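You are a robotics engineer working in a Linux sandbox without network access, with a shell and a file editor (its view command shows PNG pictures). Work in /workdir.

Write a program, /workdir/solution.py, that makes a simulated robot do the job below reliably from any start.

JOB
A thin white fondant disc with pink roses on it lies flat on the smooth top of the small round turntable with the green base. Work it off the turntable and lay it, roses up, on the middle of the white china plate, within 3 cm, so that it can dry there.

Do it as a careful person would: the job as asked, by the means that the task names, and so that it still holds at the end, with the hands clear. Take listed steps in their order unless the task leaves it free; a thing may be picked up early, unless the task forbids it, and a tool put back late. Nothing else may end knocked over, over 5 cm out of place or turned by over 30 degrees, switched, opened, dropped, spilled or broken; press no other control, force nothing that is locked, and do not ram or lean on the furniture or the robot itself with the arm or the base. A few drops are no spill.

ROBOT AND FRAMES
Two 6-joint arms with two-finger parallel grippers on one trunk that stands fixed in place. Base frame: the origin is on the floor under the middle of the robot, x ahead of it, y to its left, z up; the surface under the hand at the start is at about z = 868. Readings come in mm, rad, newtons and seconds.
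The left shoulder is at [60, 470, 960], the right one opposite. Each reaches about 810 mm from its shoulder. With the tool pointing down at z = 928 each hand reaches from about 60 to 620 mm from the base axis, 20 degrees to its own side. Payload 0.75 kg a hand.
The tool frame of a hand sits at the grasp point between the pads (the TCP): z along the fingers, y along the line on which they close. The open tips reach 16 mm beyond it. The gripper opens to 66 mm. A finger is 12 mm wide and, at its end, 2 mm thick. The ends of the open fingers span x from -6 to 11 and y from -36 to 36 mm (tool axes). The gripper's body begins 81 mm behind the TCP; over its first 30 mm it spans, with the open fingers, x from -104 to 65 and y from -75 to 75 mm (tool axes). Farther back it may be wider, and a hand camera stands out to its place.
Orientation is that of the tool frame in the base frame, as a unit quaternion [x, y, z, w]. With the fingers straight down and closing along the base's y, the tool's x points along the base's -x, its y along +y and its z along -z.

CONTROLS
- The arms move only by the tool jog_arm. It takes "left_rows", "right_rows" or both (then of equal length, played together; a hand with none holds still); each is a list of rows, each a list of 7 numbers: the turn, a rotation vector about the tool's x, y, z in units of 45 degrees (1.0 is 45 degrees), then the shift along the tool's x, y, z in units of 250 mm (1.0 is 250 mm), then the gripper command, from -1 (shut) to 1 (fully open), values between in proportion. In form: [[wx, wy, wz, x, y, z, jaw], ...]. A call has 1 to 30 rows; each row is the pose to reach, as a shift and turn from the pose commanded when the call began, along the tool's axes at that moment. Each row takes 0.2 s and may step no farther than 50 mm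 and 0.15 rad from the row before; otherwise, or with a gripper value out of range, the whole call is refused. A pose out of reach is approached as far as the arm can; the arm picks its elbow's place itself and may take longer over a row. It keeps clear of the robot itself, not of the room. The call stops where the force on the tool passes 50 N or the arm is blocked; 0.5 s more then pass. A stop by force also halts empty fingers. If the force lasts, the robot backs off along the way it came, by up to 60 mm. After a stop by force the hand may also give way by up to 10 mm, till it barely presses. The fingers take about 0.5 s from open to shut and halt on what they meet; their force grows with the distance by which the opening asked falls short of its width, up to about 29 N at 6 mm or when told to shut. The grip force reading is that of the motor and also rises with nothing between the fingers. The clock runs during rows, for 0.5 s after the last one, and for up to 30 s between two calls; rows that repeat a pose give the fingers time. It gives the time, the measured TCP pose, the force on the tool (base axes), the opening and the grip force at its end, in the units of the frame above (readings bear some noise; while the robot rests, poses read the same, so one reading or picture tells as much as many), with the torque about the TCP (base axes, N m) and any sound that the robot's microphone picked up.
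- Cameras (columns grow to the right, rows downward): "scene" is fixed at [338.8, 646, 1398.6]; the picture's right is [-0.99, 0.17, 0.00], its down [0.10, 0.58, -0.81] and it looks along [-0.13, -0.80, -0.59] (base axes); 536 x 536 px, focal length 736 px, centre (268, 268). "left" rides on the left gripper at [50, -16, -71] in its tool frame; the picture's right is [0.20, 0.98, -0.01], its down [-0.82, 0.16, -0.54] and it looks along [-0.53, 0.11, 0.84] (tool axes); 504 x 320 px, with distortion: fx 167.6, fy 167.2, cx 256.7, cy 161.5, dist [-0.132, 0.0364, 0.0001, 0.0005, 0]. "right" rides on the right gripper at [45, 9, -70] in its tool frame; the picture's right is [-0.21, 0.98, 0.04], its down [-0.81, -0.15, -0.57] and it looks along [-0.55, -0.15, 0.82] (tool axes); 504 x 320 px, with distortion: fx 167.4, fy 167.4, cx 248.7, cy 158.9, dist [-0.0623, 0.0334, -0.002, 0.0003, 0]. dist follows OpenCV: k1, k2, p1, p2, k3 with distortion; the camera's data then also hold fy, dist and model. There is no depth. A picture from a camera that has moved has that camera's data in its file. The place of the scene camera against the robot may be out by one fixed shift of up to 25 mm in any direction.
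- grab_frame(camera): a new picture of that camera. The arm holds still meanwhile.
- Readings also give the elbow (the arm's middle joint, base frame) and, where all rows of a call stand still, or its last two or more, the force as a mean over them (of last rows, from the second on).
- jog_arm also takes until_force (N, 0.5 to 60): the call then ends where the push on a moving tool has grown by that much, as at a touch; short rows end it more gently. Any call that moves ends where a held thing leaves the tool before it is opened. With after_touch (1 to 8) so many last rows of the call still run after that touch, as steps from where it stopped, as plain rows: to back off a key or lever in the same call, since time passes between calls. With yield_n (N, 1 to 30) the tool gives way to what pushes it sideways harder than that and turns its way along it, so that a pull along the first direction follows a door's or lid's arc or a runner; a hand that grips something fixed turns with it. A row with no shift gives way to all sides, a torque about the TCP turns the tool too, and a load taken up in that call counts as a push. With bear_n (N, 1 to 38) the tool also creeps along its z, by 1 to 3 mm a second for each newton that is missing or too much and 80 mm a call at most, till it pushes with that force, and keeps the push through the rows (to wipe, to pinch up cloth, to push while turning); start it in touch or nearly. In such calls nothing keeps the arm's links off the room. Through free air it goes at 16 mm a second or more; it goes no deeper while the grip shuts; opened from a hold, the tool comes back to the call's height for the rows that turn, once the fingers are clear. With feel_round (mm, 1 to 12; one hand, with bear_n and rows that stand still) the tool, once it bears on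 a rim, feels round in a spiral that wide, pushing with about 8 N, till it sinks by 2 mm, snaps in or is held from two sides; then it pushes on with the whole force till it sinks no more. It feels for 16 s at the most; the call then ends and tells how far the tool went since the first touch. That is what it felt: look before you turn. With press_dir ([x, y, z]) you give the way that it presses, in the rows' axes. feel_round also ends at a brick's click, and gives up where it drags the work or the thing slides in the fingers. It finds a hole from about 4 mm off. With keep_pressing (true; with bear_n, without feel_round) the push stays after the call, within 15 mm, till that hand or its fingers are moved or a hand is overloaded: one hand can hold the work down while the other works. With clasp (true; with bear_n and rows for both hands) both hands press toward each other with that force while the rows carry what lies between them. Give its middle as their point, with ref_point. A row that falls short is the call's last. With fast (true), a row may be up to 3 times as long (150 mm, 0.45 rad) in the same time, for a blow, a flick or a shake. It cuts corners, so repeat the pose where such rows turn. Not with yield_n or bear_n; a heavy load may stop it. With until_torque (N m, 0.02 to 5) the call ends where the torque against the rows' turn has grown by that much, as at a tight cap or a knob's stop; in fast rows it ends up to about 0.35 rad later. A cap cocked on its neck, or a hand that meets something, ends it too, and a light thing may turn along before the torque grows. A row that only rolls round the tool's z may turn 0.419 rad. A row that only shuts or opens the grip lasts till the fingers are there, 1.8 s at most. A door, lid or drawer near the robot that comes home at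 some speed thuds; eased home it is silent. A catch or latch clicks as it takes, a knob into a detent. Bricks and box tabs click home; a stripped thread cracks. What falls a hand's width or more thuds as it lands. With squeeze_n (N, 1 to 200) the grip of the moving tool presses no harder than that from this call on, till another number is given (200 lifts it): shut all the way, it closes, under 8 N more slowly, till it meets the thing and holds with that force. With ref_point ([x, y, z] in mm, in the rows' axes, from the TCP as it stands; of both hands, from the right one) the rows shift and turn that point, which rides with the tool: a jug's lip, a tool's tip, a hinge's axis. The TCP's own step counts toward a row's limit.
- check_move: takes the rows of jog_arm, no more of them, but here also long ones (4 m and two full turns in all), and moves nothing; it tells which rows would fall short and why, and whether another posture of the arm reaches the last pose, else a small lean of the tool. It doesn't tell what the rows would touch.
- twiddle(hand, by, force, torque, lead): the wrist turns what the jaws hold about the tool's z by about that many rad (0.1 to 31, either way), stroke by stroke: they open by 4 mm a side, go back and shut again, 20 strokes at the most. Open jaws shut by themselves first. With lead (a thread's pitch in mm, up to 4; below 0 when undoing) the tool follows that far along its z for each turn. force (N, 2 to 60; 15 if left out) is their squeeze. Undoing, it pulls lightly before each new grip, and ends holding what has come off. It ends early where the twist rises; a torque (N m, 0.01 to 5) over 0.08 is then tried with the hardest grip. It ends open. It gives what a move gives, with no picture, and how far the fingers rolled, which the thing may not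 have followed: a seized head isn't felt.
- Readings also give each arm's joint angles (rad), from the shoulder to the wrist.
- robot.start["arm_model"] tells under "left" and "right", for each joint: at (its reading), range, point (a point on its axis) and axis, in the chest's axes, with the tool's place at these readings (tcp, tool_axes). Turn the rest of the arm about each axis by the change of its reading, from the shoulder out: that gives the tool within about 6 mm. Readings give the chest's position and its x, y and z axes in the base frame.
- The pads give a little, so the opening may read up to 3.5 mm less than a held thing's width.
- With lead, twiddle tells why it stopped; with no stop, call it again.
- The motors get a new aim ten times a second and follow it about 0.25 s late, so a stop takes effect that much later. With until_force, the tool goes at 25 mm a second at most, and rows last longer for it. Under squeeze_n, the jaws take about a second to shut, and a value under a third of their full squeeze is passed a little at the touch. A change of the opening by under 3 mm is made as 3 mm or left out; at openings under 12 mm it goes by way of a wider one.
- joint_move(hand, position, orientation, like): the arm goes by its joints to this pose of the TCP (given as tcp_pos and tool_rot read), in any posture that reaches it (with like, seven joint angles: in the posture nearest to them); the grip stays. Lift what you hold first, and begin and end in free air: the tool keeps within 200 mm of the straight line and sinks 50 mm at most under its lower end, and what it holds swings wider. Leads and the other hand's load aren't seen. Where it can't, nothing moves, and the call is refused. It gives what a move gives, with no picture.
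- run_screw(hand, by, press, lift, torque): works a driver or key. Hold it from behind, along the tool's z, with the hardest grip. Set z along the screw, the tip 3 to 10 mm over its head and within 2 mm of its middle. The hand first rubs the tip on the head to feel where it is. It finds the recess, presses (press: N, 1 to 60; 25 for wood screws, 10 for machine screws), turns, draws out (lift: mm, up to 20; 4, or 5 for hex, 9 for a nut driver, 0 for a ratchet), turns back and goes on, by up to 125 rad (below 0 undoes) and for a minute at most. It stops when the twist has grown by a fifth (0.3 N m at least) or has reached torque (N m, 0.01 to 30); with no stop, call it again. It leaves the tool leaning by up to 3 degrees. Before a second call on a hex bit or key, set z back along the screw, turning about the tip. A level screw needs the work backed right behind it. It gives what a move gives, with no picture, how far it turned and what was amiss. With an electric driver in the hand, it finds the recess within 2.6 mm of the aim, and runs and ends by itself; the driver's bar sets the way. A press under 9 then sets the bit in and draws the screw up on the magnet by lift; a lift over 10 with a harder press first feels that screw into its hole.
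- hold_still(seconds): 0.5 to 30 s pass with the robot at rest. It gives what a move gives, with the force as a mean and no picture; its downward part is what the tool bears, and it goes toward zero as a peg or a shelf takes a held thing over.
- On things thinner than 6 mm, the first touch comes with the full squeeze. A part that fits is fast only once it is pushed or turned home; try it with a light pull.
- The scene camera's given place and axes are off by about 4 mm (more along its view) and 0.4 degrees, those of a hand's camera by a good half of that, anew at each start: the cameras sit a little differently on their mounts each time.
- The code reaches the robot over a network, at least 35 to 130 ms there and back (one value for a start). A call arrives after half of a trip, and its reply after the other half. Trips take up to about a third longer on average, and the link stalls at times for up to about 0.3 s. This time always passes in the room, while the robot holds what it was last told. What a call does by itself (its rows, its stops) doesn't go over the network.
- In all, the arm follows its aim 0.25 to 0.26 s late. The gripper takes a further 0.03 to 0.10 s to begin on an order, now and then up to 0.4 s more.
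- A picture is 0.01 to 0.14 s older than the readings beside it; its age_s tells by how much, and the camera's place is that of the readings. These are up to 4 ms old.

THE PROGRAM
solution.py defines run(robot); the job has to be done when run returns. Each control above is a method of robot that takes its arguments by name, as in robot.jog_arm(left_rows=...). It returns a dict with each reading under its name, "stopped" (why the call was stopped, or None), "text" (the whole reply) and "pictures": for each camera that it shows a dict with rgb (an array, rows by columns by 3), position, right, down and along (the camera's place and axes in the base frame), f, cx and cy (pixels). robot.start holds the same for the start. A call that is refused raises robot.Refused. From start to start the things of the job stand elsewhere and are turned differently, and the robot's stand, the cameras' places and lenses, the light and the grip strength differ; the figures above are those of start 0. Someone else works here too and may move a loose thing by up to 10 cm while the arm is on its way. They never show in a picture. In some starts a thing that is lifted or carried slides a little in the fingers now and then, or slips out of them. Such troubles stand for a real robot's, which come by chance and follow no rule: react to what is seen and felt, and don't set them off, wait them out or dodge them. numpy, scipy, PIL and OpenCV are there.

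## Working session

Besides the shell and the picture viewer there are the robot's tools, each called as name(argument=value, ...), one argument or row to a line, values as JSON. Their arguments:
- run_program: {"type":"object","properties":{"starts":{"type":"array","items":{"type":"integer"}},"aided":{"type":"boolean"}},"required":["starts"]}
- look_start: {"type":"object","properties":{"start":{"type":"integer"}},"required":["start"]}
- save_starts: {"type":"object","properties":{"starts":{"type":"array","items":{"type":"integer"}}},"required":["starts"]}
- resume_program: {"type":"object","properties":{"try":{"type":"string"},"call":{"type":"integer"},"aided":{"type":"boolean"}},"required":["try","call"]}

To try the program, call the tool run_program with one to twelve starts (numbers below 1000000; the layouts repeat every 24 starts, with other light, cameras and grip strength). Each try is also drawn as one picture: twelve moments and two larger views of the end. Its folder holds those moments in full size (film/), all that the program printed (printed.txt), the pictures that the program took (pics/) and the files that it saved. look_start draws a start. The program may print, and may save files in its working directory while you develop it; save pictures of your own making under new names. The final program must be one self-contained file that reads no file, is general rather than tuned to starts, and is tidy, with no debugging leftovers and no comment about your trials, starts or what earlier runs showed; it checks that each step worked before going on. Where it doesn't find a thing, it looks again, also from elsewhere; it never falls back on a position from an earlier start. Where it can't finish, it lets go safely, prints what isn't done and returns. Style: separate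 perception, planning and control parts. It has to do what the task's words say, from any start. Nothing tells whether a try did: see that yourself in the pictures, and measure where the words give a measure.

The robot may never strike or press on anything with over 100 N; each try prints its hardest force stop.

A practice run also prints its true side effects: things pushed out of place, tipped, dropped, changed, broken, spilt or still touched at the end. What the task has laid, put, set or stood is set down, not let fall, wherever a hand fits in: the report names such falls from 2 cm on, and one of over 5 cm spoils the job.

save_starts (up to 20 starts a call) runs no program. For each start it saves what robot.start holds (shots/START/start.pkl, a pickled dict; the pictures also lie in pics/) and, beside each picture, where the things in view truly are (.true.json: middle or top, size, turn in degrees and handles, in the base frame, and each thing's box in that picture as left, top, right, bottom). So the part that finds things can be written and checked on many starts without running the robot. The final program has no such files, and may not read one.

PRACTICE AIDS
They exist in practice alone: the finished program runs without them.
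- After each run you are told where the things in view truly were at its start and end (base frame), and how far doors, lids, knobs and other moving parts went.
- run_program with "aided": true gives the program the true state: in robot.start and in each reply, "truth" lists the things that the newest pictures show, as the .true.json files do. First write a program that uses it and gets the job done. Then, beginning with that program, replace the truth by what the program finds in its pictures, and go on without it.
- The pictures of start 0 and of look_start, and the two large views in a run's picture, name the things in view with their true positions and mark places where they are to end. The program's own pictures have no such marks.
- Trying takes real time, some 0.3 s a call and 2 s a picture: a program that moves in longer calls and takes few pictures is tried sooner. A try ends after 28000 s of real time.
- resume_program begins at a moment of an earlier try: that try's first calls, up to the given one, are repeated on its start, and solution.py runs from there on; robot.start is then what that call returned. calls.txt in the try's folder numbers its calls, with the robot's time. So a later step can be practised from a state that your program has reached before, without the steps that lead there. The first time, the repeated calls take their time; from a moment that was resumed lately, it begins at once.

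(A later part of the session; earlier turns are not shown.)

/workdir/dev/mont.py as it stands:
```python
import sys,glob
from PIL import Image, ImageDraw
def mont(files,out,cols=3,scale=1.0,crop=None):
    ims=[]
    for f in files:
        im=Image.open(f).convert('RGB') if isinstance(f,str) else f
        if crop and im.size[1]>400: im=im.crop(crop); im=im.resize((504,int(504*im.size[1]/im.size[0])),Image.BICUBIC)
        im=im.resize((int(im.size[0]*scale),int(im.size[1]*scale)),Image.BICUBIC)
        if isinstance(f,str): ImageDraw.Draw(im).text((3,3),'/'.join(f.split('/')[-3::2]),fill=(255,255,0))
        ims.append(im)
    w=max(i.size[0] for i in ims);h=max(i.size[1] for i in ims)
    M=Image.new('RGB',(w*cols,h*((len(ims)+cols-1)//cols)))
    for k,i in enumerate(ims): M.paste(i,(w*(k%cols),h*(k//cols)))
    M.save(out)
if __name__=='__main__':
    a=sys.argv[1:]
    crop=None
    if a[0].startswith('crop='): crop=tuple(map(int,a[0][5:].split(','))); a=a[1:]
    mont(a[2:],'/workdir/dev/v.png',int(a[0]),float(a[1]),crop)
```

View /workdir/dev/v.png

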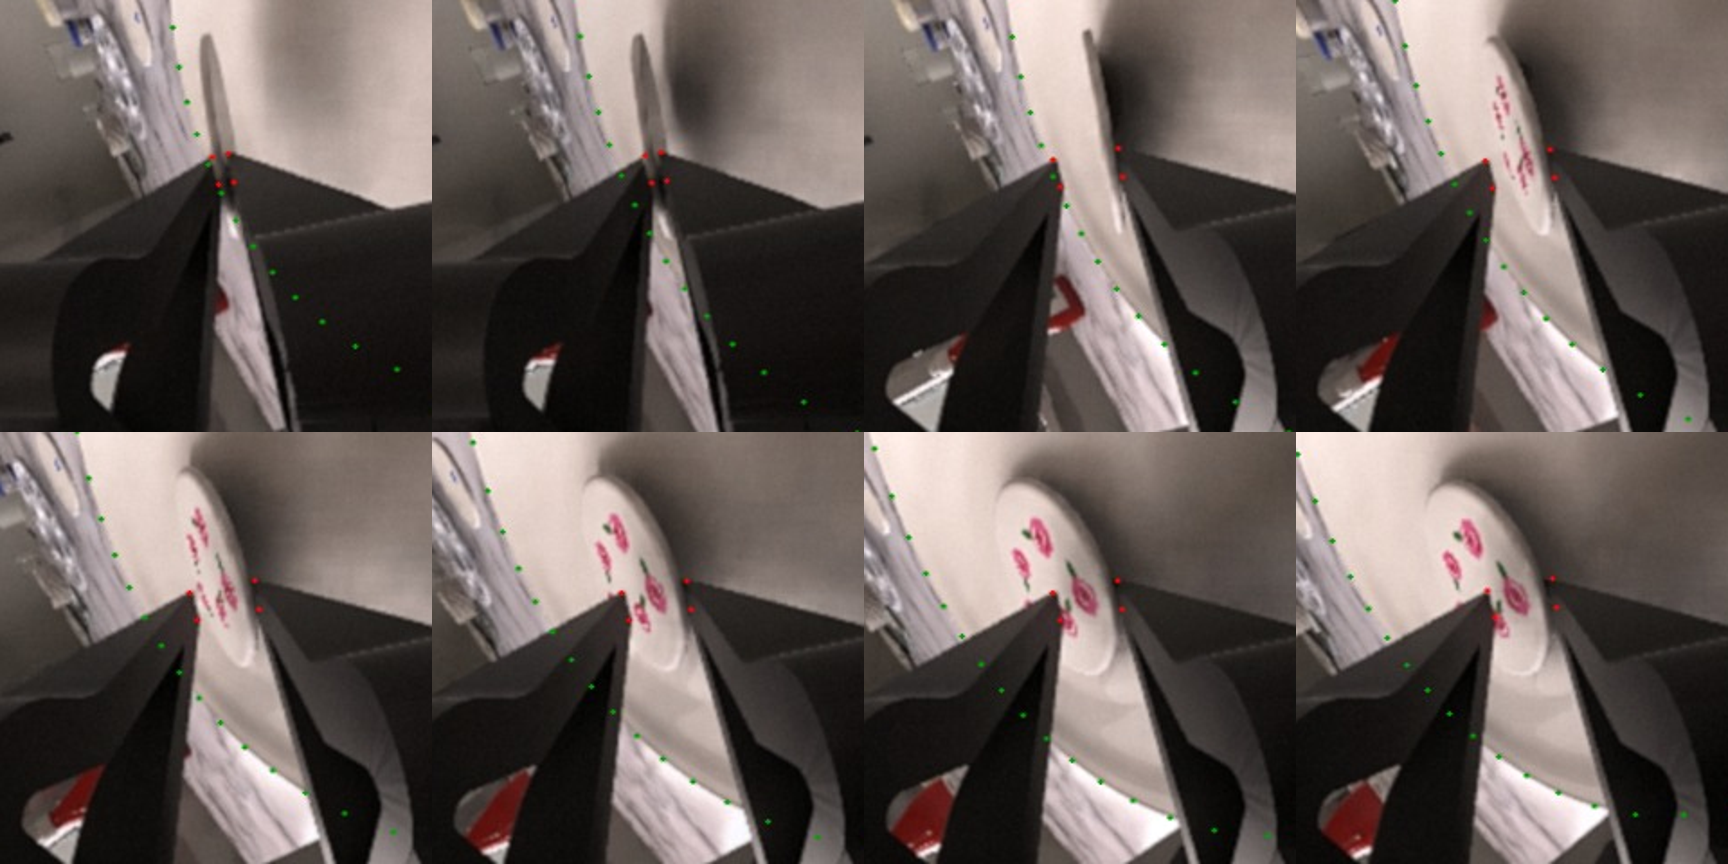

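```bash
cd /workdir && grep -E "^ *(26|28|30|32|41|44|47) " runs/009_start0/out.txt; python3 dev/mont.py 3 1 runs/009_start0/ov_0{26r,28r,32r,43s,44r,47r}.jpg
```

```text
 26 look rake/feel_top  1 top d [-37.7   6.7] oh-7.0 tip0.9 corr [ 0.1 -0.1 -0.1] | m5 0 0 0 0 0 TRUE d[-10.  -6.   8.] tilt 0 top[398.0, -83.0] spin 0.0
 28 look rake/feel_top  0 top d [-37.7   6.7] oh-7.0 tip1.6 corr [0. 0. 0.] | 0 0 0 0 0 TRUE d[-10.  -6.   8.] tilt 0 top[398.0, -83.0] spin 0.0
 30 look rake/feel_top  1 top d [-37.7   6.7] oh-7.0 tip1.6 corr [0.1 0.3 0.2] | m5 0 0 0 0 0 TRUE d[-10.  -6.   8.] tilt 0 top[398.0, -83.0] spin 0.0
 32 look rake/feel_top  0 top d [-37.7   6.7] oh-7.0 tip-0.4 corr [0. 0. 0.] | 0 0 0 0 0 TRUE d[-10.  -6.   8.] tilt 0 top[398.0, -83.0] spin 0.5
 41 look ng_to_rim/rake 1 top d [-37.8   6.6] oh-7.1 tip1.1 corr [ 0.  -0.1 -0. ] | m5 70 28 | 0 0 0 0 0 TRUE d[-10.  -6.   8.] tilt 0 top[398.0, -83.0] spin 0.4
 44 look ng_to_rim/rake 1 top d [-13.9  -3.9] oh-31.1 tip0.9 corr [ 27.3 -10.8  -0.2] | m5 70 31 | m6 0 26 0 10 19 TRUE d[-14.  -4.   8.] tilt 0 top[398.0, -83.0] spin -0.3
 47 look ng_to_rim/rake 1 top d [-26.9   0.6] oh-18.7 tip2.4 corr [0.3 0.4 0. ] | m5 70 30 | m6 0 25 0 13 22 TRUE d[-27.   0.   8.] tilt 0 top[398.0, -83.0] spin -0.7
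```

View /workdir/dev/v.png

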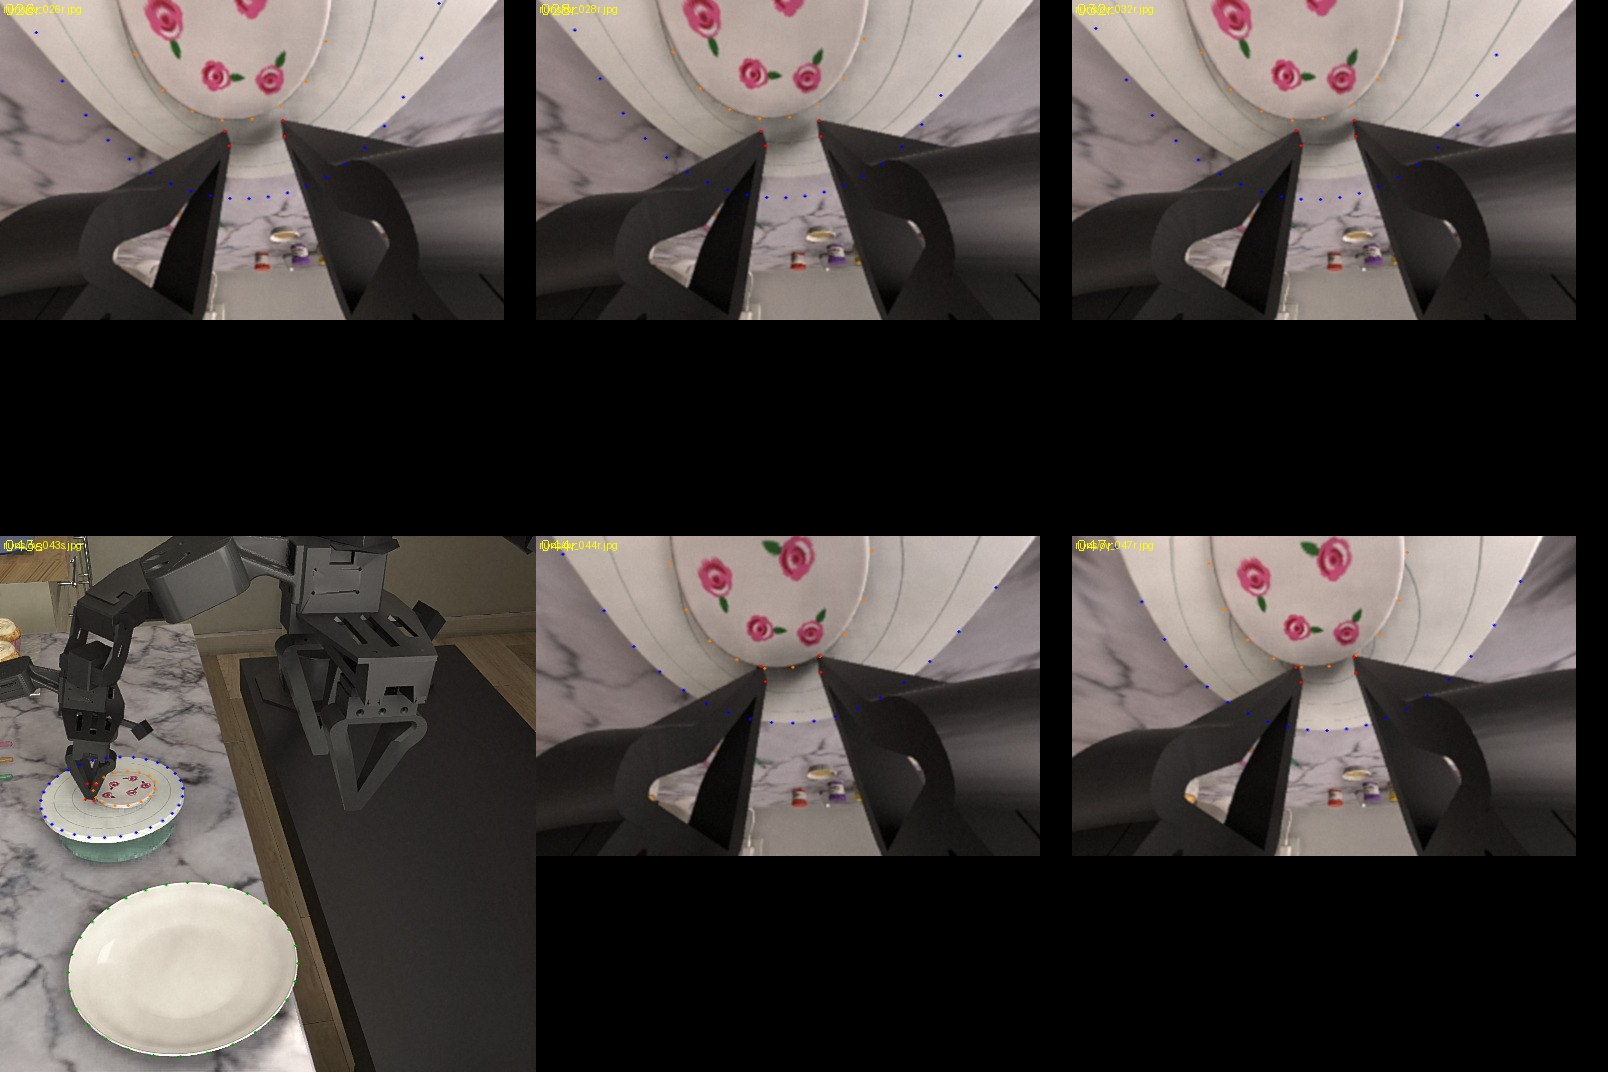

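```bash
cd /workdir && ls . dev src runs && wc -l src/*.py dev/*.py && cat src/00_head.py src/10_perc.py
```

```text
.:
dev
pics
runs
shots
solution.py
src
start0

dev:
M.npy
_all.py
base.py
build.sh
cam.py
crop.py
ed.py
exp.py
h0.png
hooks.py
kin.py
lib.py
m0.png
m1.png
mont.py
reach.py
summ.py
t_carve.py
t_err.py
t_est.py
t_est2.py
t_find.py
t_fing.py
t_hand.py
t_lag.py
t_m.py
t_plan.py
t_pnp.py
t_prof.py
t_round.py
tmpl.py
track.py
v.png

runs:
003_start0
004_start0
004_start11
004_start14
004_start3
004_start5
004_start8
005_start0
005_start24
006_start3
007_start0
007_start19
008_start0
009_start0

src:
00_head.py
10_perc.py
20_est.py
30_plan.py
40_ctl.py
50_job.py
   161 src/00_head.py
   311 src/10_perc.py
   271 src/20_est.py
   210 src/30_plan.py
   111 src/40_ctl.py
   239 src/50_job.py
  1269 dev/_all.py
    40 dev/base.py
    24 dev/cam.py
     5 dev/crop.py
     9 dev/ed.py
    15 dev/exp.py
    70 dev/hooks.py
    40 dev/kin.py
    22 dev/lib.py
    19 dev/mont.py
    27 dev/reach.py
    10 dev/summ.py
    19 dev/t_carve.py
    16 dev/t_err.py
    32 dev/t_est.py
    26 dev/t_est2.py
    12 dev/t_find.py
    33 dev/t_fing.py
    13 dev/t_hand.py
    19 dev/t_lag.py
    14 dev/t_m.py
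    20 dev/t_plan.py
    40 dev/t_pnp.py
     5 dev/t_prof.py
    13 dev/t_round.py
    43 dev/tmpl.py
    11 dev/track.py
  3169 total
"""Move a fondant disc from an icing turntable to the middle of a china plate.

The fingertips rake the disc until it stands out over the turntable's rim. The hand
then takes it by its faces, carries it low to the plate and lets it down far edge first.

Parts: geometry, perception (marks and rims in pictures), estimation (one fit of
the things' places and of the cameras' errors), planning (kinematics and hand
poses), control (slack-compensated arm moves) and the job's steps.
Units: mm, rad, N; places are in the base frame unless said otherwise.
"""
import itertools
from collections import namedtuple

import cv2
import numpy as np
from scipy import ndimage
from scipy.spatial.transform import Rotation

# ---------------------------------------------------------------------------
# What the things and the hand look like
# ---------------------------------------------------------------------------

# Middles of the painted roses and of their leaves, in disc radii, seen from above.
ROSES = np.array([[-0.127, 0.633], [0.361, 0.230], [-0.365, -0.103],
                  [0.383, -0.434], [-0.216, -0.635]])
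LEAVES = np.array([[-0.335, 0.503], [0.165, 0.383], [-0.222, -0.303],
                   [0.508, -0.213], [0.035, -0.639]])
MARKS = np.vstack([ROSES, LEAVES])
ROSE_RADIUS = 0.165

DISC_RADIUS = 34.0                 # about; each size is measured anew
DISC_THICKNESS = 4.4
TOP_WALL = 8.0                     # thickness of the turntable's top
TOP_RINGS = (0.308, 0.564, 0.82)   # its guide rings, in its radii
PLATE_WALL = 2.0                   # thickness of the plate's rim
PLATE_BELOW_TOP = 29.0             # the plate's rim under the turntable's top
PLATE_DEPTH = 13.0                 # its floor under its rim
PLATE_HEIGHT = 20.0                # its rim over the table
RIM_NOISE = {"top": 0.8, "plate": 1.5}   # pixels

TIPS = np.array([3.9, 0.0, 16.0])  # the point between the fingertips, in the tool's frame
TIP_HALF_WIDTH = 4.8
# A finger's outline as its hand's camera sees it, from its tip's middle with y outward.
FINGER_EDGES = np.array([[[8.8, 10.8, -20], [4.7, 2.4, 0]], [[4.7, 0, 0], [-4.7, 0, 0]],
                         [[-4.7, 0, 0], [-11.9, 1.9, -20]]])
FULL_GAP = 66.0
DECK_FRONT, DECK_TOP = 170.0, 833.0   # the deck on which the arms stand

UP = np.array([0.0, 0.0, 1.0])


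# ---------------------------------------------------------------------------
# Geometry
# ---------------------------------------------------------------------------

Pose = namedtuple("Pose", "place axes")   # of a hand: the point between its fingertips


def turn(vector):
    """Rotation matrix of a rotation vector."""
    x, y, z = vector
    angle = np.sqrt(x * x + y * y + z * z)
    if angle < 1e-12:
        return np.eye(3)
    k = np.array([[0, -z, y], [z, 0, -x], [-y, x, 0]]) / angle
    return np.eye(3) + np.sin(angle) * k + (1 - np.cos(angle)) * (k @ k)


def turn_vector(matrix):
    return Rotation.from_matrix(matrix).as_rotvec()


def along(heading):
    """Level unit vector of a heading."""
    return np.array([np.cos(heading), np.sin(heading), 0.0])


def heading_of(vector):
    return float(np.arctan2(vector[1], vector[0]))


def wrapped(angle):
    return (angle + np.pi) % (2 * np.pi) - np.pi


def length(vectors):
    return np.linalg.norm(vectors, axis=-1)


def unit(vectors):
    return vectors / np.maximum(length(vectors), 1e-9)[..., None]


def level(vector):
    return np.array([vector[0], vector[1], 0.0])


def circle(centre, radius, angles):
    return centre + radius * np.stack([np.cos(angles), np.sin(angles), 0 * angles], -1)


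def between(start, end, share):
    """The pose at that share of the straight way from one pose to another."""
    return Pose(start.place + share * (end.place - start.place),
                turn(share * turn_vector(end.axes @ start.axes.T)) @ start.axes)


def separation(start, end):
    """The distance and the angle between two poses."""
    return length(end.place - start.place), length(turn_vector(end.axes @ start.axes.T))


def fingertips(pose, gap):
    """The four corners of the fingers' ends."""
    corners = itertools.product((-TIP_HALF_WIDTH, TIP_HALF_WIDTH), (-gap / 2 - 1, gap / 2 + 1), [0])
    return pose.place + np.array(list(corners)) @ pose.axes.T


class Linkage:
    """The kinematics of one arm, from the model that the robot gives."""

    def __init__(self, start, side):
        model, chest = start["arm_model"][side], np.array(start["chest position"], float)
        self.joints = np.flatnonzero(length(np.array(model["axis"])) > 0.5)
        self.zero = np.array(model["at"])[self.joints]
        self.lowest, self.highest = np.array(model["range"])[self.joints].T
        self.points = np.array(model["point"])[self.joints] + chest
        self.hinges = unit(np.array(model["axis"])[self.joints])
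        self.shoulder = self.points[1]
        axes = Rotation.from_matrix(np.transpose(model["tool_axes"])).as_matrix()
        self.hand = Pose(model["tcp"] + chest + axes @ TIPS, axes)

    def forward(self, angles):
        """The hand's pose, and a point and the axis of each joint."""
        axes, shift, points, hinges = np.eye(3), np.zeros(3), [], []
        for point, hinge, angle in zip(self.points, self.hinges, angles - self.zero):
            points.append(axes @ point + shift)
            hinges.append(axes @ hinge)
            axes = axes @ turn(hinge * angle)
            shift = points[-1] - axes @ point
        pose = Pose(axes @ self.hand.place + shift, axes @ self.hand.axes)
        return pose, np.array(points), np.array(hinges)

    def pose(self, angles):
        return self.forward(angles)[0]

    def angles_for(self, pose, near):
        """The joint angles next to near that give the pose, or None."""
        angles, lever = near, 200.0
        for _ in range(25):
            now, points, hinges = self.forward(angles)
            miss = np.r_[pose.place - now.place, lever * turn_vector(pose.axes @ now.axes.T)]
            if length(miss) < 0.03:
                return angles
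            slopes = np.vstack([np.cross(hinges, now.place - points).T, lever * hinges.T])
            step = np.linalg.solve(slopes.T @ slopes + 9 * np.eye(len(angles)), slopes.T @ miss)
            angles = np.clip(angles + step * min(1, 0.4 / np.abs(step).max()),
                             self.lowest, self.highest)
        return None


# ---------------------------------------------------------------------------
# Perception
# ---------------------------------------------------------------------------

Marks = namedtuple("Marks", "numbers pixels noise")
NO_MARKS = Marks(np.zeros(0, int), np.zeros((0, 2)), 1.0)


class Picture:
    """A picture, its lens, and the best known place and axes of its camera."""

    def __init__(self, data):
        self.rgb = np.asarray(data["rgb"], np.float32)
        self.place = np.array(data["position"], float)
        self.axes = Rotation.from_matrix(
            np.column_stack([data["right"], data["down"], data["along"]])).as_matrix()
        self.focal = np.array([data["f"], data.get("fy") or data["f"]], float)
        self.middle = np.array([data["cx"], data["cy"]], float)
        dist = data.get("dist")
        self.dist = np.zeros(5) if dist is None else np.array(dist, float)
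        self.size = np.array(self.rgb.shape[1::-1])

    def lens(self, points):
        """Pixels of points given in the camera's axes."""
        depth = np.maximum(points[..., 2], 0.2 * length(points))
        x, y = points[..., 0] / depth, points[..., 1] / depth
        k1, k2, p1, p2, k3 = self.dist
        r2 = x * x + y * y
        gain = 1 + r2 * (k1 + r2 * (k2 + r2 * k3))
        return np.stack([x * gain + 2 * p1 * x * y + p2 * (r2 + 2 * x * x),
                         y * gain + p1 * (r2 + 2 * y * y) + 2 * p2 * x * y],
                        -1) * self.focal + self.middle

    def project(self, points):
        return self.lens((points - self.place) @ self.axes)

    def shows(self, points, margin=1.0):
        """Which points lie within the picture's frame."""
        seen = (points - self.place) @ self.axes
        pixels = self.lens(seen)
        inside = np.all((pixels >= margin) & (pixels <= self.size - 1 - margin), -1)
        return inside & (seen[..., 2] > 0.48 * length(seen))

    def rays(self, pixels):
        matrix = np.array([[self.focal[0], 0, self.middle[0]],
                           [0, self.focal[1], self.middle[1]], [0, 0, 1]])
        flat = cv2.undistortPointsIter(np.array(pixels, float).reshape(-1, 1, 2), matrix,
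                                       self.dist, None, None, (3, 40, 1e-6)).reshape(-1, 2)
        return unit(np.column_stack([flat, np.ones(len(flat))])) @ self.axes.T

    def on_level(self, pixels, height):
        """Where the rays through pixels meet the level plane at that height."""
        rays = self.rays(pixels)
        return self.place + rays * ((height - self.place[2]) / np.minimum(rays[:, 2:], -1e-3))

    def sample(self, pixels, image=None):
        pixels = np.asarray(pixels, np.float32)
        return cv2.remap(self.rgb if image is None else image, pixels[..., 0], pixels[..., 1],
                         cv2.INTER_LINEAR, borderMode=cv2.BORDER_REPLICATE)


def pinkness(rgb):
    """Red over green, against the picture's colour cast: roses high, leaves below zero."""
    ratio = np.log((rgb[..., 0] + 25) / (rgb[..., 1] + 25))
    light = rgb.mean(-1)
    return ratio - np.median(ratio[light >= np.percentile(light, 75)])


def pink_blobs(picture, height, radii):
    """Middles of the roundish pink patches on white, as they would lie at that height.

    Only patches whose radius would be within radii count; the pinkest come first.
    """
    pink = cv2.GaussianBlur(pinkness(picture.rgb), (0, 0), 0.6)
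    ring = circle(np.zeros(3), 1.0, np.linspace(0, 2 * np.pi, 12, endpoint=False))
    blobs = []
    for threshold in (0.3, 0.16, 0.08):
        outlines, _ = cv2.findContours((pink > threshold).astype(np.uint8),
                                       cv2.RETR_LIST, cv2.CHAIN_APPROX_NONE)
        for outline in outlines:
            if not 4 <= len(outline) <= 400 or cv2.contourArea(outline, True) > 0:
                continue
            corners = outline[:, 0, None] + 0.5 * np.array([[1, 0], [-1, 0], [0, 1], [0, -1]])
            hull = cv2.convexHull(corners.reshape(-1, 2).astype(np.float32))[:, 0]
            moments = cv2.moments(picture.on_level(hull, height)[:, :2].astype(np.float32))
            area = moments["m00"]
            radius = np.sqrt(area / np.pi)
            if (not radii[0] < radius < radii[1]
                    or (moments["mu20"] + moments["mu02"]) * 2 * np.pi > 1.5 * area ** 2):
                continue
            middle = np.array([moments["m10"] / area, moments["m01"] / area, height])
            if any(length(middle - other) < reach for _, other, reach in blobs):
                continue
            pixels = picture.project(middle + radius * np.array([0.5 * ring, 1.6 * ring]))
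            inner, outer = np.median(picture.sample(pixels, pink), 1)
            inner_green, outer_green = np.median(picture.sample(pixels)[..., 1], 1)
            if inner - outer > 0.08 and outer_green > max(1.08 * inner_green, 35):
                blobs.append((inner - outer, middle, radius))
    blobs.sort(key=lambda blob: -blob[0])
    return np.reshape([middle for _, middle, _ in blobs[:25]], (-1, 3))


def disc_axes(radius, yaw):
    """The two axes, a radius long, of a level disc's painted face."""
    return radius * np.array([along(yaw), along(yaw + np.pi / 2)])


def find_disc(picture, height, radii, near=None, within=np.inf, least_score=2.7):
    """Search the picture for the roses of a level disc whose face is at that height.

    Returns (middle, radius, yaw) of the best match with a radius within radii, or None.
    """
    blobs = pink_blobs(picture, height, ROSE_RADIUS * np.array([0.45 * radii[0], 2 * radii[1]]))
    spots = blobs[:, 0] + 1j * blobs[:, 1]
    roses = ROSES[:, 0] + 1j * ROSES[:, 1]
    matches = set()
    for a, b in itertools.combinations(range(len(spots)), 2):
        if abs(spots[a] - spots[b]) > 1.4 * radii[1]:
            continue
        for i, j in itertools.permutations(range(len(roses)), 2):
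            factor = (spots[a] - spots[b]) / (roses[i] - roses[j])
            if radii[0] <= abs(factor) <= radii[1]:
                misses = np.abs((spots[a] + factor * (roses - roses[i]))[:, None] - spots)
                hit = np.flatnonzero(misses.min(1) < 0.17 * abs(factor))
                matches.add((tuple(hit), tuple(misses.argmin(1)[hit])))
    best, best_score = None, least_score
    for hit, partners in sorted(matches, key=lambda match: (-len(match[0]), match[1]))[:60]:
        factor, middle = np.polyfit(roses[list(hit)], spots[list(partners)], 1)
        middle = np.array([middle.real, middle.imag, height])
        if near is not None and length(level(middle - near)) > within:
            continue
        score = pattern_score(picture, middle, disc_axes(abs(factor), np.angle(factor)))
        score = min(score, len(hit) + 0.6)
        if score > best_score:
            best, best_score = (middle, abs(factor), np.angle(factor)), score
    return best


class Face:
    """The disc's painted face as a picture shows it, drawn flat, with its white as 1."""

    def __init__(self, picture, middle, axes, cells):
        steps = np.linspace(-1, 1, cells)
        self.grid = np.stack(np.meshgrid(steps, steps), -1)
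        self.cell_area = (steps[1] - steps[0]) ** 2
        points = middle + self.grid @ axes
        self.to_mark = length(self.grid[None] - MARKS[:, None, None])
        self.shown = picture.shows(points)
        leafless = (self.to_mark[5:].min(0) > 0.17) & (length(self.grid) < 0.92)
        self.blank = leafless & (self.to_mark[:5].min(0) > 1.4 * ROSE_RADIUS)
        rgb = picture.sample(picture.project(points))
        whites = rgb[self.blank & self.shown]
        if len(whites) < 10:
            whites = np.full((1, 3), 255.0)
        light = whites.mean(1)
        self.white = np.median(whites[light >= 0.7 * np.percentile(light, 90)], 0) + 1
        self.rgb = rgb / self.white
        self.pink = self.rgb[..., 0] - self.rgb[..., 1]
        dark = self.rgb.max(-1) < np.where(self.blank, 0.5, 0.35)
        self.hidden = ~self.shown | (dark & leafless & (self.pink < 0.1))


def pattern_score(picture, middle, axes):
    """About how many roses with their leaves show where a disc so placed would have them."""
    face = Face(picture, middle, axes, 40)
    clear = ~ndimage.binary_dilation(face.hidden, iterations=3)
    if (clear & face.blank).sum() < 60 or face.white.mean() < 35:
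        return 0.0
    score = -25 * np.abs(face.pink[clear & face.blank]).mean()
    for rose, leaf in zip(face.to_mark[:5] < 0.8 * ROSE_RADIUS, face.to_mark[5:] < 0.09):
        if clear[rose].mean() < 0.6 or face.rgb[rose][:, 0].mean() < 0.4:
            continue
        score += 0.6 * np.clip((face.pink[rose].mean() - 0.06) / 0.06, -2, 1)
        if clear[leaf].all():
            score += 0.5 * np.clip((0.85 - face.rgb[leaf][:, 0].min()) / 0.12, -1, 1)
    return score


def measure_marks(picture, middle, axes):
    """The roses and leaves that show whole, near where a rough match of the disc has them.

    If they are too few, the roses of that match stand in for them.
    """
    face = Face(picture, middle, axes, 130)
    numbers, places = [], []
    for number, distance in enumerate(face.to_mark):
        is_rose = number < len(ROSES)
        reach, area = (0.28, np.pi * ROSE_RADIUS ** 2) if is_rose else (0.18, 0.015)
        outline = picture.project(middle + (MARKS[number] + [[0, 0], [0.1, 0], [0, 0.1]]) @ axes)
        sharpness = np.linalg.svd(outline[1:] - outline[0], compute_uv=False)[1]
        strength = face.pink if is_rose else 1 - face.rgb[..., 0] - 3 * np.maximum(face.pink - 0.1, 0)
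        peak = np.percentile(strength[distance < 0.6 * reach], 80 if is_rose else 90)
        if peak < (0.08 if is_rose else 0.25) or sharpness < (0.6 if is_rose else 2.5):
            continue
        labels, count = ndimage.label((strength > 0.45 * peak) & (distance < reach))
        patch = labels == 1 + np.argmax(np.bincount(labels.ravel(), minlength=count + 1)[1:])
        if face.hidden[ndimage.binary_dilation(patch, iterations=3)].any():
            continue
        moments = cv2.moments(cv2.convexHull(face.grid[patch].astype(np.float32)))
        if not 0.35 * area < moments["m00"] < 2.0 * area:
            continue
        numbers.append(number)
        places.append([moments["m10"] / moments["m00"], moments["m01"] / moments["m00"]])
    if len(numbers) < 3:
        return Marks(np.arange(len(ROSES)), picture.project(middle + ROSES @ axes), 1.5)
    return Marks(np.array(numbers), picture.project(middle + np.array(places) @ axes), 0.5)


def measure_rim(picture, centre, radius, angles, window, line=False):
    """Look across a circle's image, within window pixels, for a step in colour or a dark line.

    Returns the angles at which one shows, its pixels there, and the outward normals.
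    """
    points = circle(centre, radius, angles)
    shown = picture.shows(points, margin=window + 3)
    angles, pixels = angles[shown], picture.project(points[shown])
    if not len(angles):
        return angles, pixels, pixels
    tangents = unit(picture.project(circle(centre, radius, angles + 0.01)) - pixels)
    normals = np.column_stack([-tangents[:, 1], tangents[:, 0]])
    offsets = np.arange(-window - 3, window + 3.01, 0.25)
    profiles = picture.sample(pixels[:, None] + offsets[:, None] * normals[:, None])
    light = profiles.mean(-1)
    white = np.percentile(light[:, :8].mean(1), 80) + 1
    if line:
        response = ndimage.gaussian_filter1d(light - light.mean(1, keepdims=True), 4, axis=1, order=2) * 16
        floor = 0.006 * white
    else:
        response = length(ndimage.gaussian_filter1d(profiles, 3, axis=1, order=1)) * 4 / np.sqrt(3)
        floor = 0.02 * white
    response = response[:, 12:-12]
    best = response.argmax(1)
    good = ((response.max(1) > floor) & (best > 0) & (best < response.shape[1] - 1)
            & (light.min(1) > (0.6 if line else 0.2) * white) & (light[:, :8].mean(1) > 0.6 * white))
    found = pixels + offsets[12 + best][:, None] * normals
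    return angles[good], found[good], normals[good]


def find_round(picture, near, within, radii, wall=0.0, avoid=None):
    """Search for a plain, light, round thing with its rim at the height of near.

    Its middle lies within that distance of near, and off the circle avoid, (middle, radius).
    wall is the height of a rim whose lower edge is the outline on the camera's side.
    Returns (middle, radius) or None.
    """
    cell = 2.5
    half = int((within + radii[1] + 20) / cell)
    steps = cell * np.arange(-half, half + 1)
    points = near + np.stack([*np.meshgrid(steps, steps), np.zeros((len(steps),) * 2)], -1)
    shown = picture.shows(points, margin=2)
    flat = np.log(cv2.GaussianBlur(picture.sample(picture.project(points)), (0, 0), 0.9) + 10)
    light = flat.mean(-1)
    if shown.sum() < 100:
        return None
    lit = shown & (light > np.percentile(light[shown], 90) - 0.9)
    slopes = np.stack(np.gradient(flat, axis=(1, 0)), -1) * shown[..., None, None]
    steepness = np.sqrt((slopes ** 2).sum(-1).mean(-1))
    plain = (lit & (steepness < 0.012)).astype(np.float32)
    angles = np.linspace(0, 2 * np.pi, 48, endpoint=False)
    edges = []
    for angle in angles[:24]:
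        across = np.sqrt(((slopes @ along(angle)[:2]) ** 2).mean(-1))
        edges.append((across / (across + 0.02) * (across / (steepness + 1e-9)) ** 8)
                     .astype(np.float32))
    span = int(within / cell)
    middles = points[half - span:half + span + 1, half - span:half + span + 1]
    to_camera = level(picture.place - near) / (picture.place[2] - near[2])

    def shifted(image, offset):
        column, row = half + np.clip(np.rint(offset[:2] / cell).astype(int), span - half, half - span)
        return image[row - span:row + span + 1, column - span:column + span + 1]

    best, best_score = None, 0.25
    for radius in np.arange(radii[0], radii[1] + 1e-6, 2.0):
        rim = inside = 0
        for k, way in enumerate(circle(np.zeros(3), 1.0, angles)):
            rim = rim + shifted(edges[k % 24], way * (radius + wall * max(0, way @ to_camera)))
            inside = inside + shifted(plain, way * radius * (0.2, 0.44, 0.69)[k % 3])
        score = rim / len(angles) * np.minimum(1, 0.15 + inside / len(angles))
        score[length(middles - near) > within] = 0
        if avoid is not None:
            score[length((middles - avoid[0])[..., :2]) < 0.85 * (avoid[1] + radius)] = 0
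        if score.max() > best_score:
            best_score = score.max()
            best = middles[np.unravel_index(score.argmax(), score.shape)], radius
    return best


def measure_finger(picture, edges):
    """Find a dark finger's outline near where its edges, pairs of points, are expected.

    Returns which of the points along them show, their pixels, and the edges' normals there.
    """
    pixels = picture.project(edges)
    ways = unit(pixels[:, -1] - pixels[:, 0])
    normals = np.repeat(np.column_stack([-ways[:, 1], ways[:, 0]]), edges.shape[1], 0)
    pixels = pixels.reshape(-1, 2)
    normals *= np.sign(((pixels - pixels.mean(0)) * normals).sum(1, keepdims=True))
    light = picture.rgb.mean(-1)
    shifts = np.array(list(itertools.product(np.arange(-16, 17), repeat=2)))
    outside, inside = (picture.sample(pixels + shifts[:, None] + side * normals, light)
                       for side in (1.5, -1.5))
    contrast = np.minimum((outside - inside) / (outside + inside + 10), 0.3)
    pixels = pixels + shifts[contrast.sum(1).argmax()]
    offsets = np.arange(-5, 5.01, 0.125)
    profiles = picture.sample(pixels[:, None] + offsets[:, None] * normals[:, None], light)
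    found = offsets[ndimage.gaussian_filter1d(profiles, 5, axis=1, order=1).argmax(1)]
    good = (np.abs(found) < 2.5) & (profiles[:, -12] > 1.4 * profiles[:, 12:40].min(1) + 5)
    return good, (pixels + found[:, None] * normals)[good], normals[good]
```

```bash
cd /workdir && cat src/20_est.py
```

```text
# ---------------------------------------------------------------------------
# Estimation
# ---------------------------------------------------------------------------

Rim = namedtuple("Rim", "thing share angles pixels normals")   # share: of the thing's radius


class Belief:
    """A Gaussian over named groups of numbers, kept by an iterated Kalman filter."""

    def __init__(self, **groups):
        self.slices, means, spreads = {}, [], []
        for name, (mean, spread) in groups.items():
            self.slices[name] = slice(len(means), len(means) + len(spread))
            means.extend(np.broadcast_to(mean, len(spread)))
            spreads.extend(spread)
        self.mean = np.array(means, float)
        self.cov = np.diag(np.square(spreads, dtype=float))

    def __getitem__(self, name):
        return self.mean[self.slices[name]]

    def loosen(self, name, spread):
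        part = self.slices[name]
        self.cov[part, part] += np.diag(np.square(np.broadcast_to(spread, len(self[name]))))

    def fit(self, misses, prior=None, outlier=2.0):
        """Make misses(), given in standard deviations, small; returns how unlikely that was.

        prior, (mean, cov), is the belief before this evidence; the present one if left out.
        """
        prior_mean, prior_cov = prior or (self.mean.copy(), self.cov)
        firmness = np.linalg.inv(prior_cov)
        for _ in range(2):
            start, slopes = misses(), []
            for index in range(len(self.mean)):
                self.mean[index] += 1e-5
                slopes.append((misses() - start) / 1e-5)
                self.mean[index] -= 1e-5
            slopes, weights = np.array(slopes), np.ones(len(start))
            for _ in range(6):
                total = firmness + (slopes * weights) @ slopes.T
                step = np.linalg.solve(total, firmness @ (prior_mean - self.mean)
                                       - slopes @ (weights * start))
                weights = 1 / (1 + ((start + step @ slopes) / outlier) ** 2)
            self.mean += step
        self.cov = np.linalg.inv(total)
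        return (self.mean - prior_mean) @ firmness @ (self.mean - prior_mean)


def first_sight(picture, height):
    """The disc, the turntable's top and the plate as one picture shows them, or None.

    height is a first guess at the disc's; the disc's usual size then gives its distance.
    """
    disc = find_disc(picture, height, DISC_RADIUS * np.array([0.6, 1.5]))
    if disc is None:
        return None
    face = picture.place + (disc[0] - picture.place) * DISC_RADIUS / disc[1]
    top = find_round(picture, face - DISC_THICKNESS * UP, 75,
                     DISC_RADIUS * np.array([1.9, 2.9]), TOP_WALL)
    if top is None:
        return None
    plate = find_round(picture, top[0] - PLATE_BELOW_TOP * UP, 480,
                       DISC_RADIUS * np.array([2.6, 3.4]), PLATE_WALL, avoid=top)
    return plate and ((face, disc[2]), top, plate)


class Survey:
    """Where the things and the working hand truly are, as all pictures so far tell it.

    The disc rests on the turntable's "top", on the "plate" or on the "table".
    """

    def __init__(self, sight, linkage, angles):
        (face, yaw), top, plate = sight
        self.linkage, self.angles = linkage, angles
        self.rest, self.held = "top", False
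        self.belief = Belief(
            top=([*top[0], top[1]], [80, 80, 80, 10]),
            plate=([*plate[0], plate[1]], [80, 80, 80, 10]),
            disc=([face[0], face[1], DISC_THICKNESS, yaw], [80, 80, 0.3, 0.2]),
            disc_radius=(DISC_RADIUS, [2.5]),
            scene_shift=(0, [12, 12, 12]), scene_twist=(0, [0.005] * 3),
            joints=(0, [0.02, 0.02, 0.02, 0.035, 0.035, 0.035]),
            shift=(0, [30, 30, 30]), twist=(0, [0.015] * 3), mount=(0, [2.4] * 3))
        read = linkage.pose(angles).place
        self.belief.fit(lambda: np.r_[(self.hand(angles).place - read) / 6,
                                      (self.top[2] - self.plate[2] - PLATE_BELOW_TOP) / 5])

    top = property(lambda self: self.belief["top"][:3].copy())
    top_radius = property(lambda self: self.belief["top"][3])
    plate = property(lambda self: self.belief["plate"][:3].copy())
    plate_radius = property(lambda self: self.belief["plate"][3])
    disc_radius = property(lambda self: self.belief["disc_radius"][0])

    @property
    def disc(self):
        """The middle of the disc's painted face."""
        return self.belief["disc"][:3] + self.height(self.rest) * UP

    @property
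    def overhang(self):
        return length(level(self.disc - self.top)) + self.disc_radius - self.top_radius

    def height(self, rest):
        if rest == "top":
            return self.top[2]
        return self.plate[2] - (PLATE_DEPTH if rest == "plate" else PLATE_HEIGHT)

    def rest_under(self, point):
        if length(level(point - self.top)) < self.top_radius:
            return "top"
        return "plate" if length(level(point - self.plate)) < self.plate_radius else "table"

    def hand(self, angles):
        """The hand's true pose at these joint readings."""
        pose = self.linkage.pose(angles + self.belief["joints"])
        return Pose(pose.place + self.belief["shift"], pose.axes @ turn(self.belief["twist"]))

    def angles_for(self, pose, near):
        """The joint readings next to near at which the hand truly has the pose, or None."""
        pose = Pose(pose.place - self.belief["shift"], pose.axes @ turn(-self.belief["twist"]))
        angles = self.linkage.angles_for(pose, near + self.belief["joints"])
        return None if angles is None else angles - self.belief["joints"]

    def note_touch(self, angles, gap):
        """The fingertips stand on what the disc rests on."""
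        self.belief.fit(lambda: np.array(
            [(fingertips(self.hand(angles), gap)[:, 2].min() - self.height(self.rest)) / 0.2]),
            outlier=np.inf)

    def note_push(self, shift):
        """The disc should have slid that far, and what it rests on may have stirred."""
        self.belief["disc"][:2] += shift[:2]
        self.belief.loosen("disc", [10, 10, 0, 0.3])
        if self.rest != "table":
            self.belief.loosen(self.rest, [1, 1, 0, 0])

    def see_fingers(self, picture, angles, gap):
        """Learn from the fingers' outlines in a hand's picture where its camera sits."""
        read = self.linkage.pose(angles)
        shares = np.linspace(0.2, 0.8, 6)[:, None]
        outline = FINGER_EDGES[:, :1] + shares * np.diff(FINGER_EDGES, axis=1) + [0, gap / 2, 0]

        def placed(points):
            return read.place + (points - self.belief["mount"]) @ read.axes.T

        fingers = [(edges.reshape(-1, 3), *measure_finger(picture, placed(edges)))
                   for edges in (outline, outline * [1, -1, 1])]
        self.belief.fit(lambda: np.concatenate(
            [((picture.project(placed(points[shown])) - pixels) * normals).sum(1) / 0.6
             for points, shown, pixels, normals in fingers]), outlier=1.0)

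    def see_from_scene(self, picture):
        """Take in a picture of the scene camera; tells whether it shows the disc."""
        place, axes = picture.place, picture.axes

        def aim():
            picture.place = place + self.belief["scene_shift"]
            picture.axes = turn(self.belief["scene_twist"]) @ axes

        aim()
        for name, wall in (("top", TOP_WALL), ("plate", PLATE_WALL)):
            thing = self.belief[name]
            found = find_round(picture, thing[:3], 130, (thing[3], thing[3]), wall)
            moved = found is not None and length(found[0] - thing[:3]) > 7
            if moved:
                thing[:3] = found[0]
            self.belief.loosen(name, [20, 20, 0, 0] if moved else [0.3, 0.3, 0, 0])
        return self._see(picture, aim, (4, 2), False)

    def see_from_hand(self, picture, angles, disc_known=False):
        """Take in a picture of the hand's camera; tells whether it shows the disc."""
        read = self.linkage.pose(angles)
        place, axes = read.axes.T @ (picture.place - read.place), read.axes.T @ picture.axes

        def aim():
            hand = self.hand(angles)
            picture.place = hand.place + hand.axes @ (place + self.belief["mount"])
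            picture.axes = hand.axes @ axes

        distance, angle = separation(self.linkage.pose(self.angles), read)
        self.belief.loosen("shift", 0.7 + 0.008 * distance + 4 * angle)
        self.belief.loosen("twist", 0.003 + 0.00002 * distance + 0.01 * angle)
        self.angles = angles
        aim()
        return self._see(picture, aim, (8, 4, 2), disc_known)

    def _see(self, picture, aim, windows, disc_known):
        """Fit the disc's marks first, then the rims too, sought within ever narrower windows.

        Where the marks lie far off, the hand is taken to be elsewhere if disc_known, else the disc.
        """
        belief = self.belief
        prior = belief.mean.copy(), belief.cov
        marks, rims = NO_MARKS, []

        def misses():
            aim()
            expected = picture.project(self.disc + MARKS[marks.numbers] @ self._disc_axes())
            return np.concatenate([(expected - marks.pixels).ravel() / marks.noise]
                                  + [self._rim_misses(picture, rim) / RIM_NOISE[rim.thing]
                                     for rim in rims])

        rest, found = (None, None) if self.held else self._find_disc(picture)
        if found:
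            middle, radius, yaw = found
            marks = measure_marks(picture, middle, disc_axes(radius, yaw))
            changed = rest != self.rest or abs(wrapped(yaw - belief["disc"][3])) > 0.5
            if changed or belief.fit(misses, prior, outlier=10) > 25:
                belief.mean, belief.cov = prior
                if disc_known and not changed:
                    belief.loosen("shift", 15)
                    belief.loosen("twist", 0.03)
                else:
                    belief["disc"][:] = middle[0], middle[1], DISC_THICKNESS, yaw
                    belief.loosen("disc", [30, 30, 0, 0.5])
                self.rest, prior = rest, (belief.mean.copy(), belief.cov)
                belief.fit(misses, prior, outlier=10)
        for window in windows:
            aim()
            rims = self._measure_rims(picture, window)
            belief.fit(misses, prior, outlier=1.0)
        aim()
        rims = [self._confirmed(picture, rim) for rim in self._measure_rims(picture, 4)]
        belief.fit(misses, prior)
        aim()
        return found is not None

    def _disc_axes(self):
        return disc_axes(self.disc_radius, self.belief["disc"][3])

    def _find_disc(self, picture):
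        """What the disc rests on and its match in the picture, or twice None."""
        for rest in sorted(("top", "plate", "table"), key=lambda name: name != self.rest):
            found = find_disc(picture, self.height(rest) + DISC_THICKNESS,
                              self.disc_radius * np.array([0.82, 1.2]),
                              least_score=2.7 if rest == self.rest else 3.8)
            if found and self.rest_under(found[0]) == rest:
                return rest, found
        return None, None

    def _measure_rims(self, picture, window):
        """The plate's rim, the far rim of the turntable's top and, when near, its guide rings."""
        rings = TOP_RINGS if window < 5 and length(picture.place - self.top) < 300 else ()
        rims = []
        for name, share in [("plate", 1), ("top", 1)] + [("top", ring) for ring in rings]:
            centre, radius = self.belief[name][:3], share * self.belief[name][3]
            angles = np.linspace(0, 2 * np.pi, int(72 * share), endpoint=False)
            points = circle(centre, radius, angles)
            usable = length((points - self.disc)[:, :2]) > self.disc_radius + 10
            if name == "top" and share == 1:
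                usable &= ((points - picture.place) * unit(points - centre)).sum(1) > -8
            rims.append(Rim(name, share, *measure_rim(picture, centre, radius, angles[usable],
                                                      window, line=share < 1)))
        return rims

    def _rim_misses(self, picture, rim):
        thing = self.belief[rim.thing]
        expected = picture.project(circle(thing[:3], rim.share * thing[3], rim.angles))
        return ((expected - rim.pixels) * rim.normals).sum(1)

    def _confirmed(self, picture, rim):
        """The points that lie on the rim's circle; none unless they are many and most."""
        keep = np.abs(self._rim_misses(picture, rim)) < 1.1
        keep &= keep.sum() >= max(7, 0.55 * len(keep))
        return rim._replace(angles=rim.angles[keep], pixels=rim.pixels[keep],
                            normals=rim.normals[keep])
```

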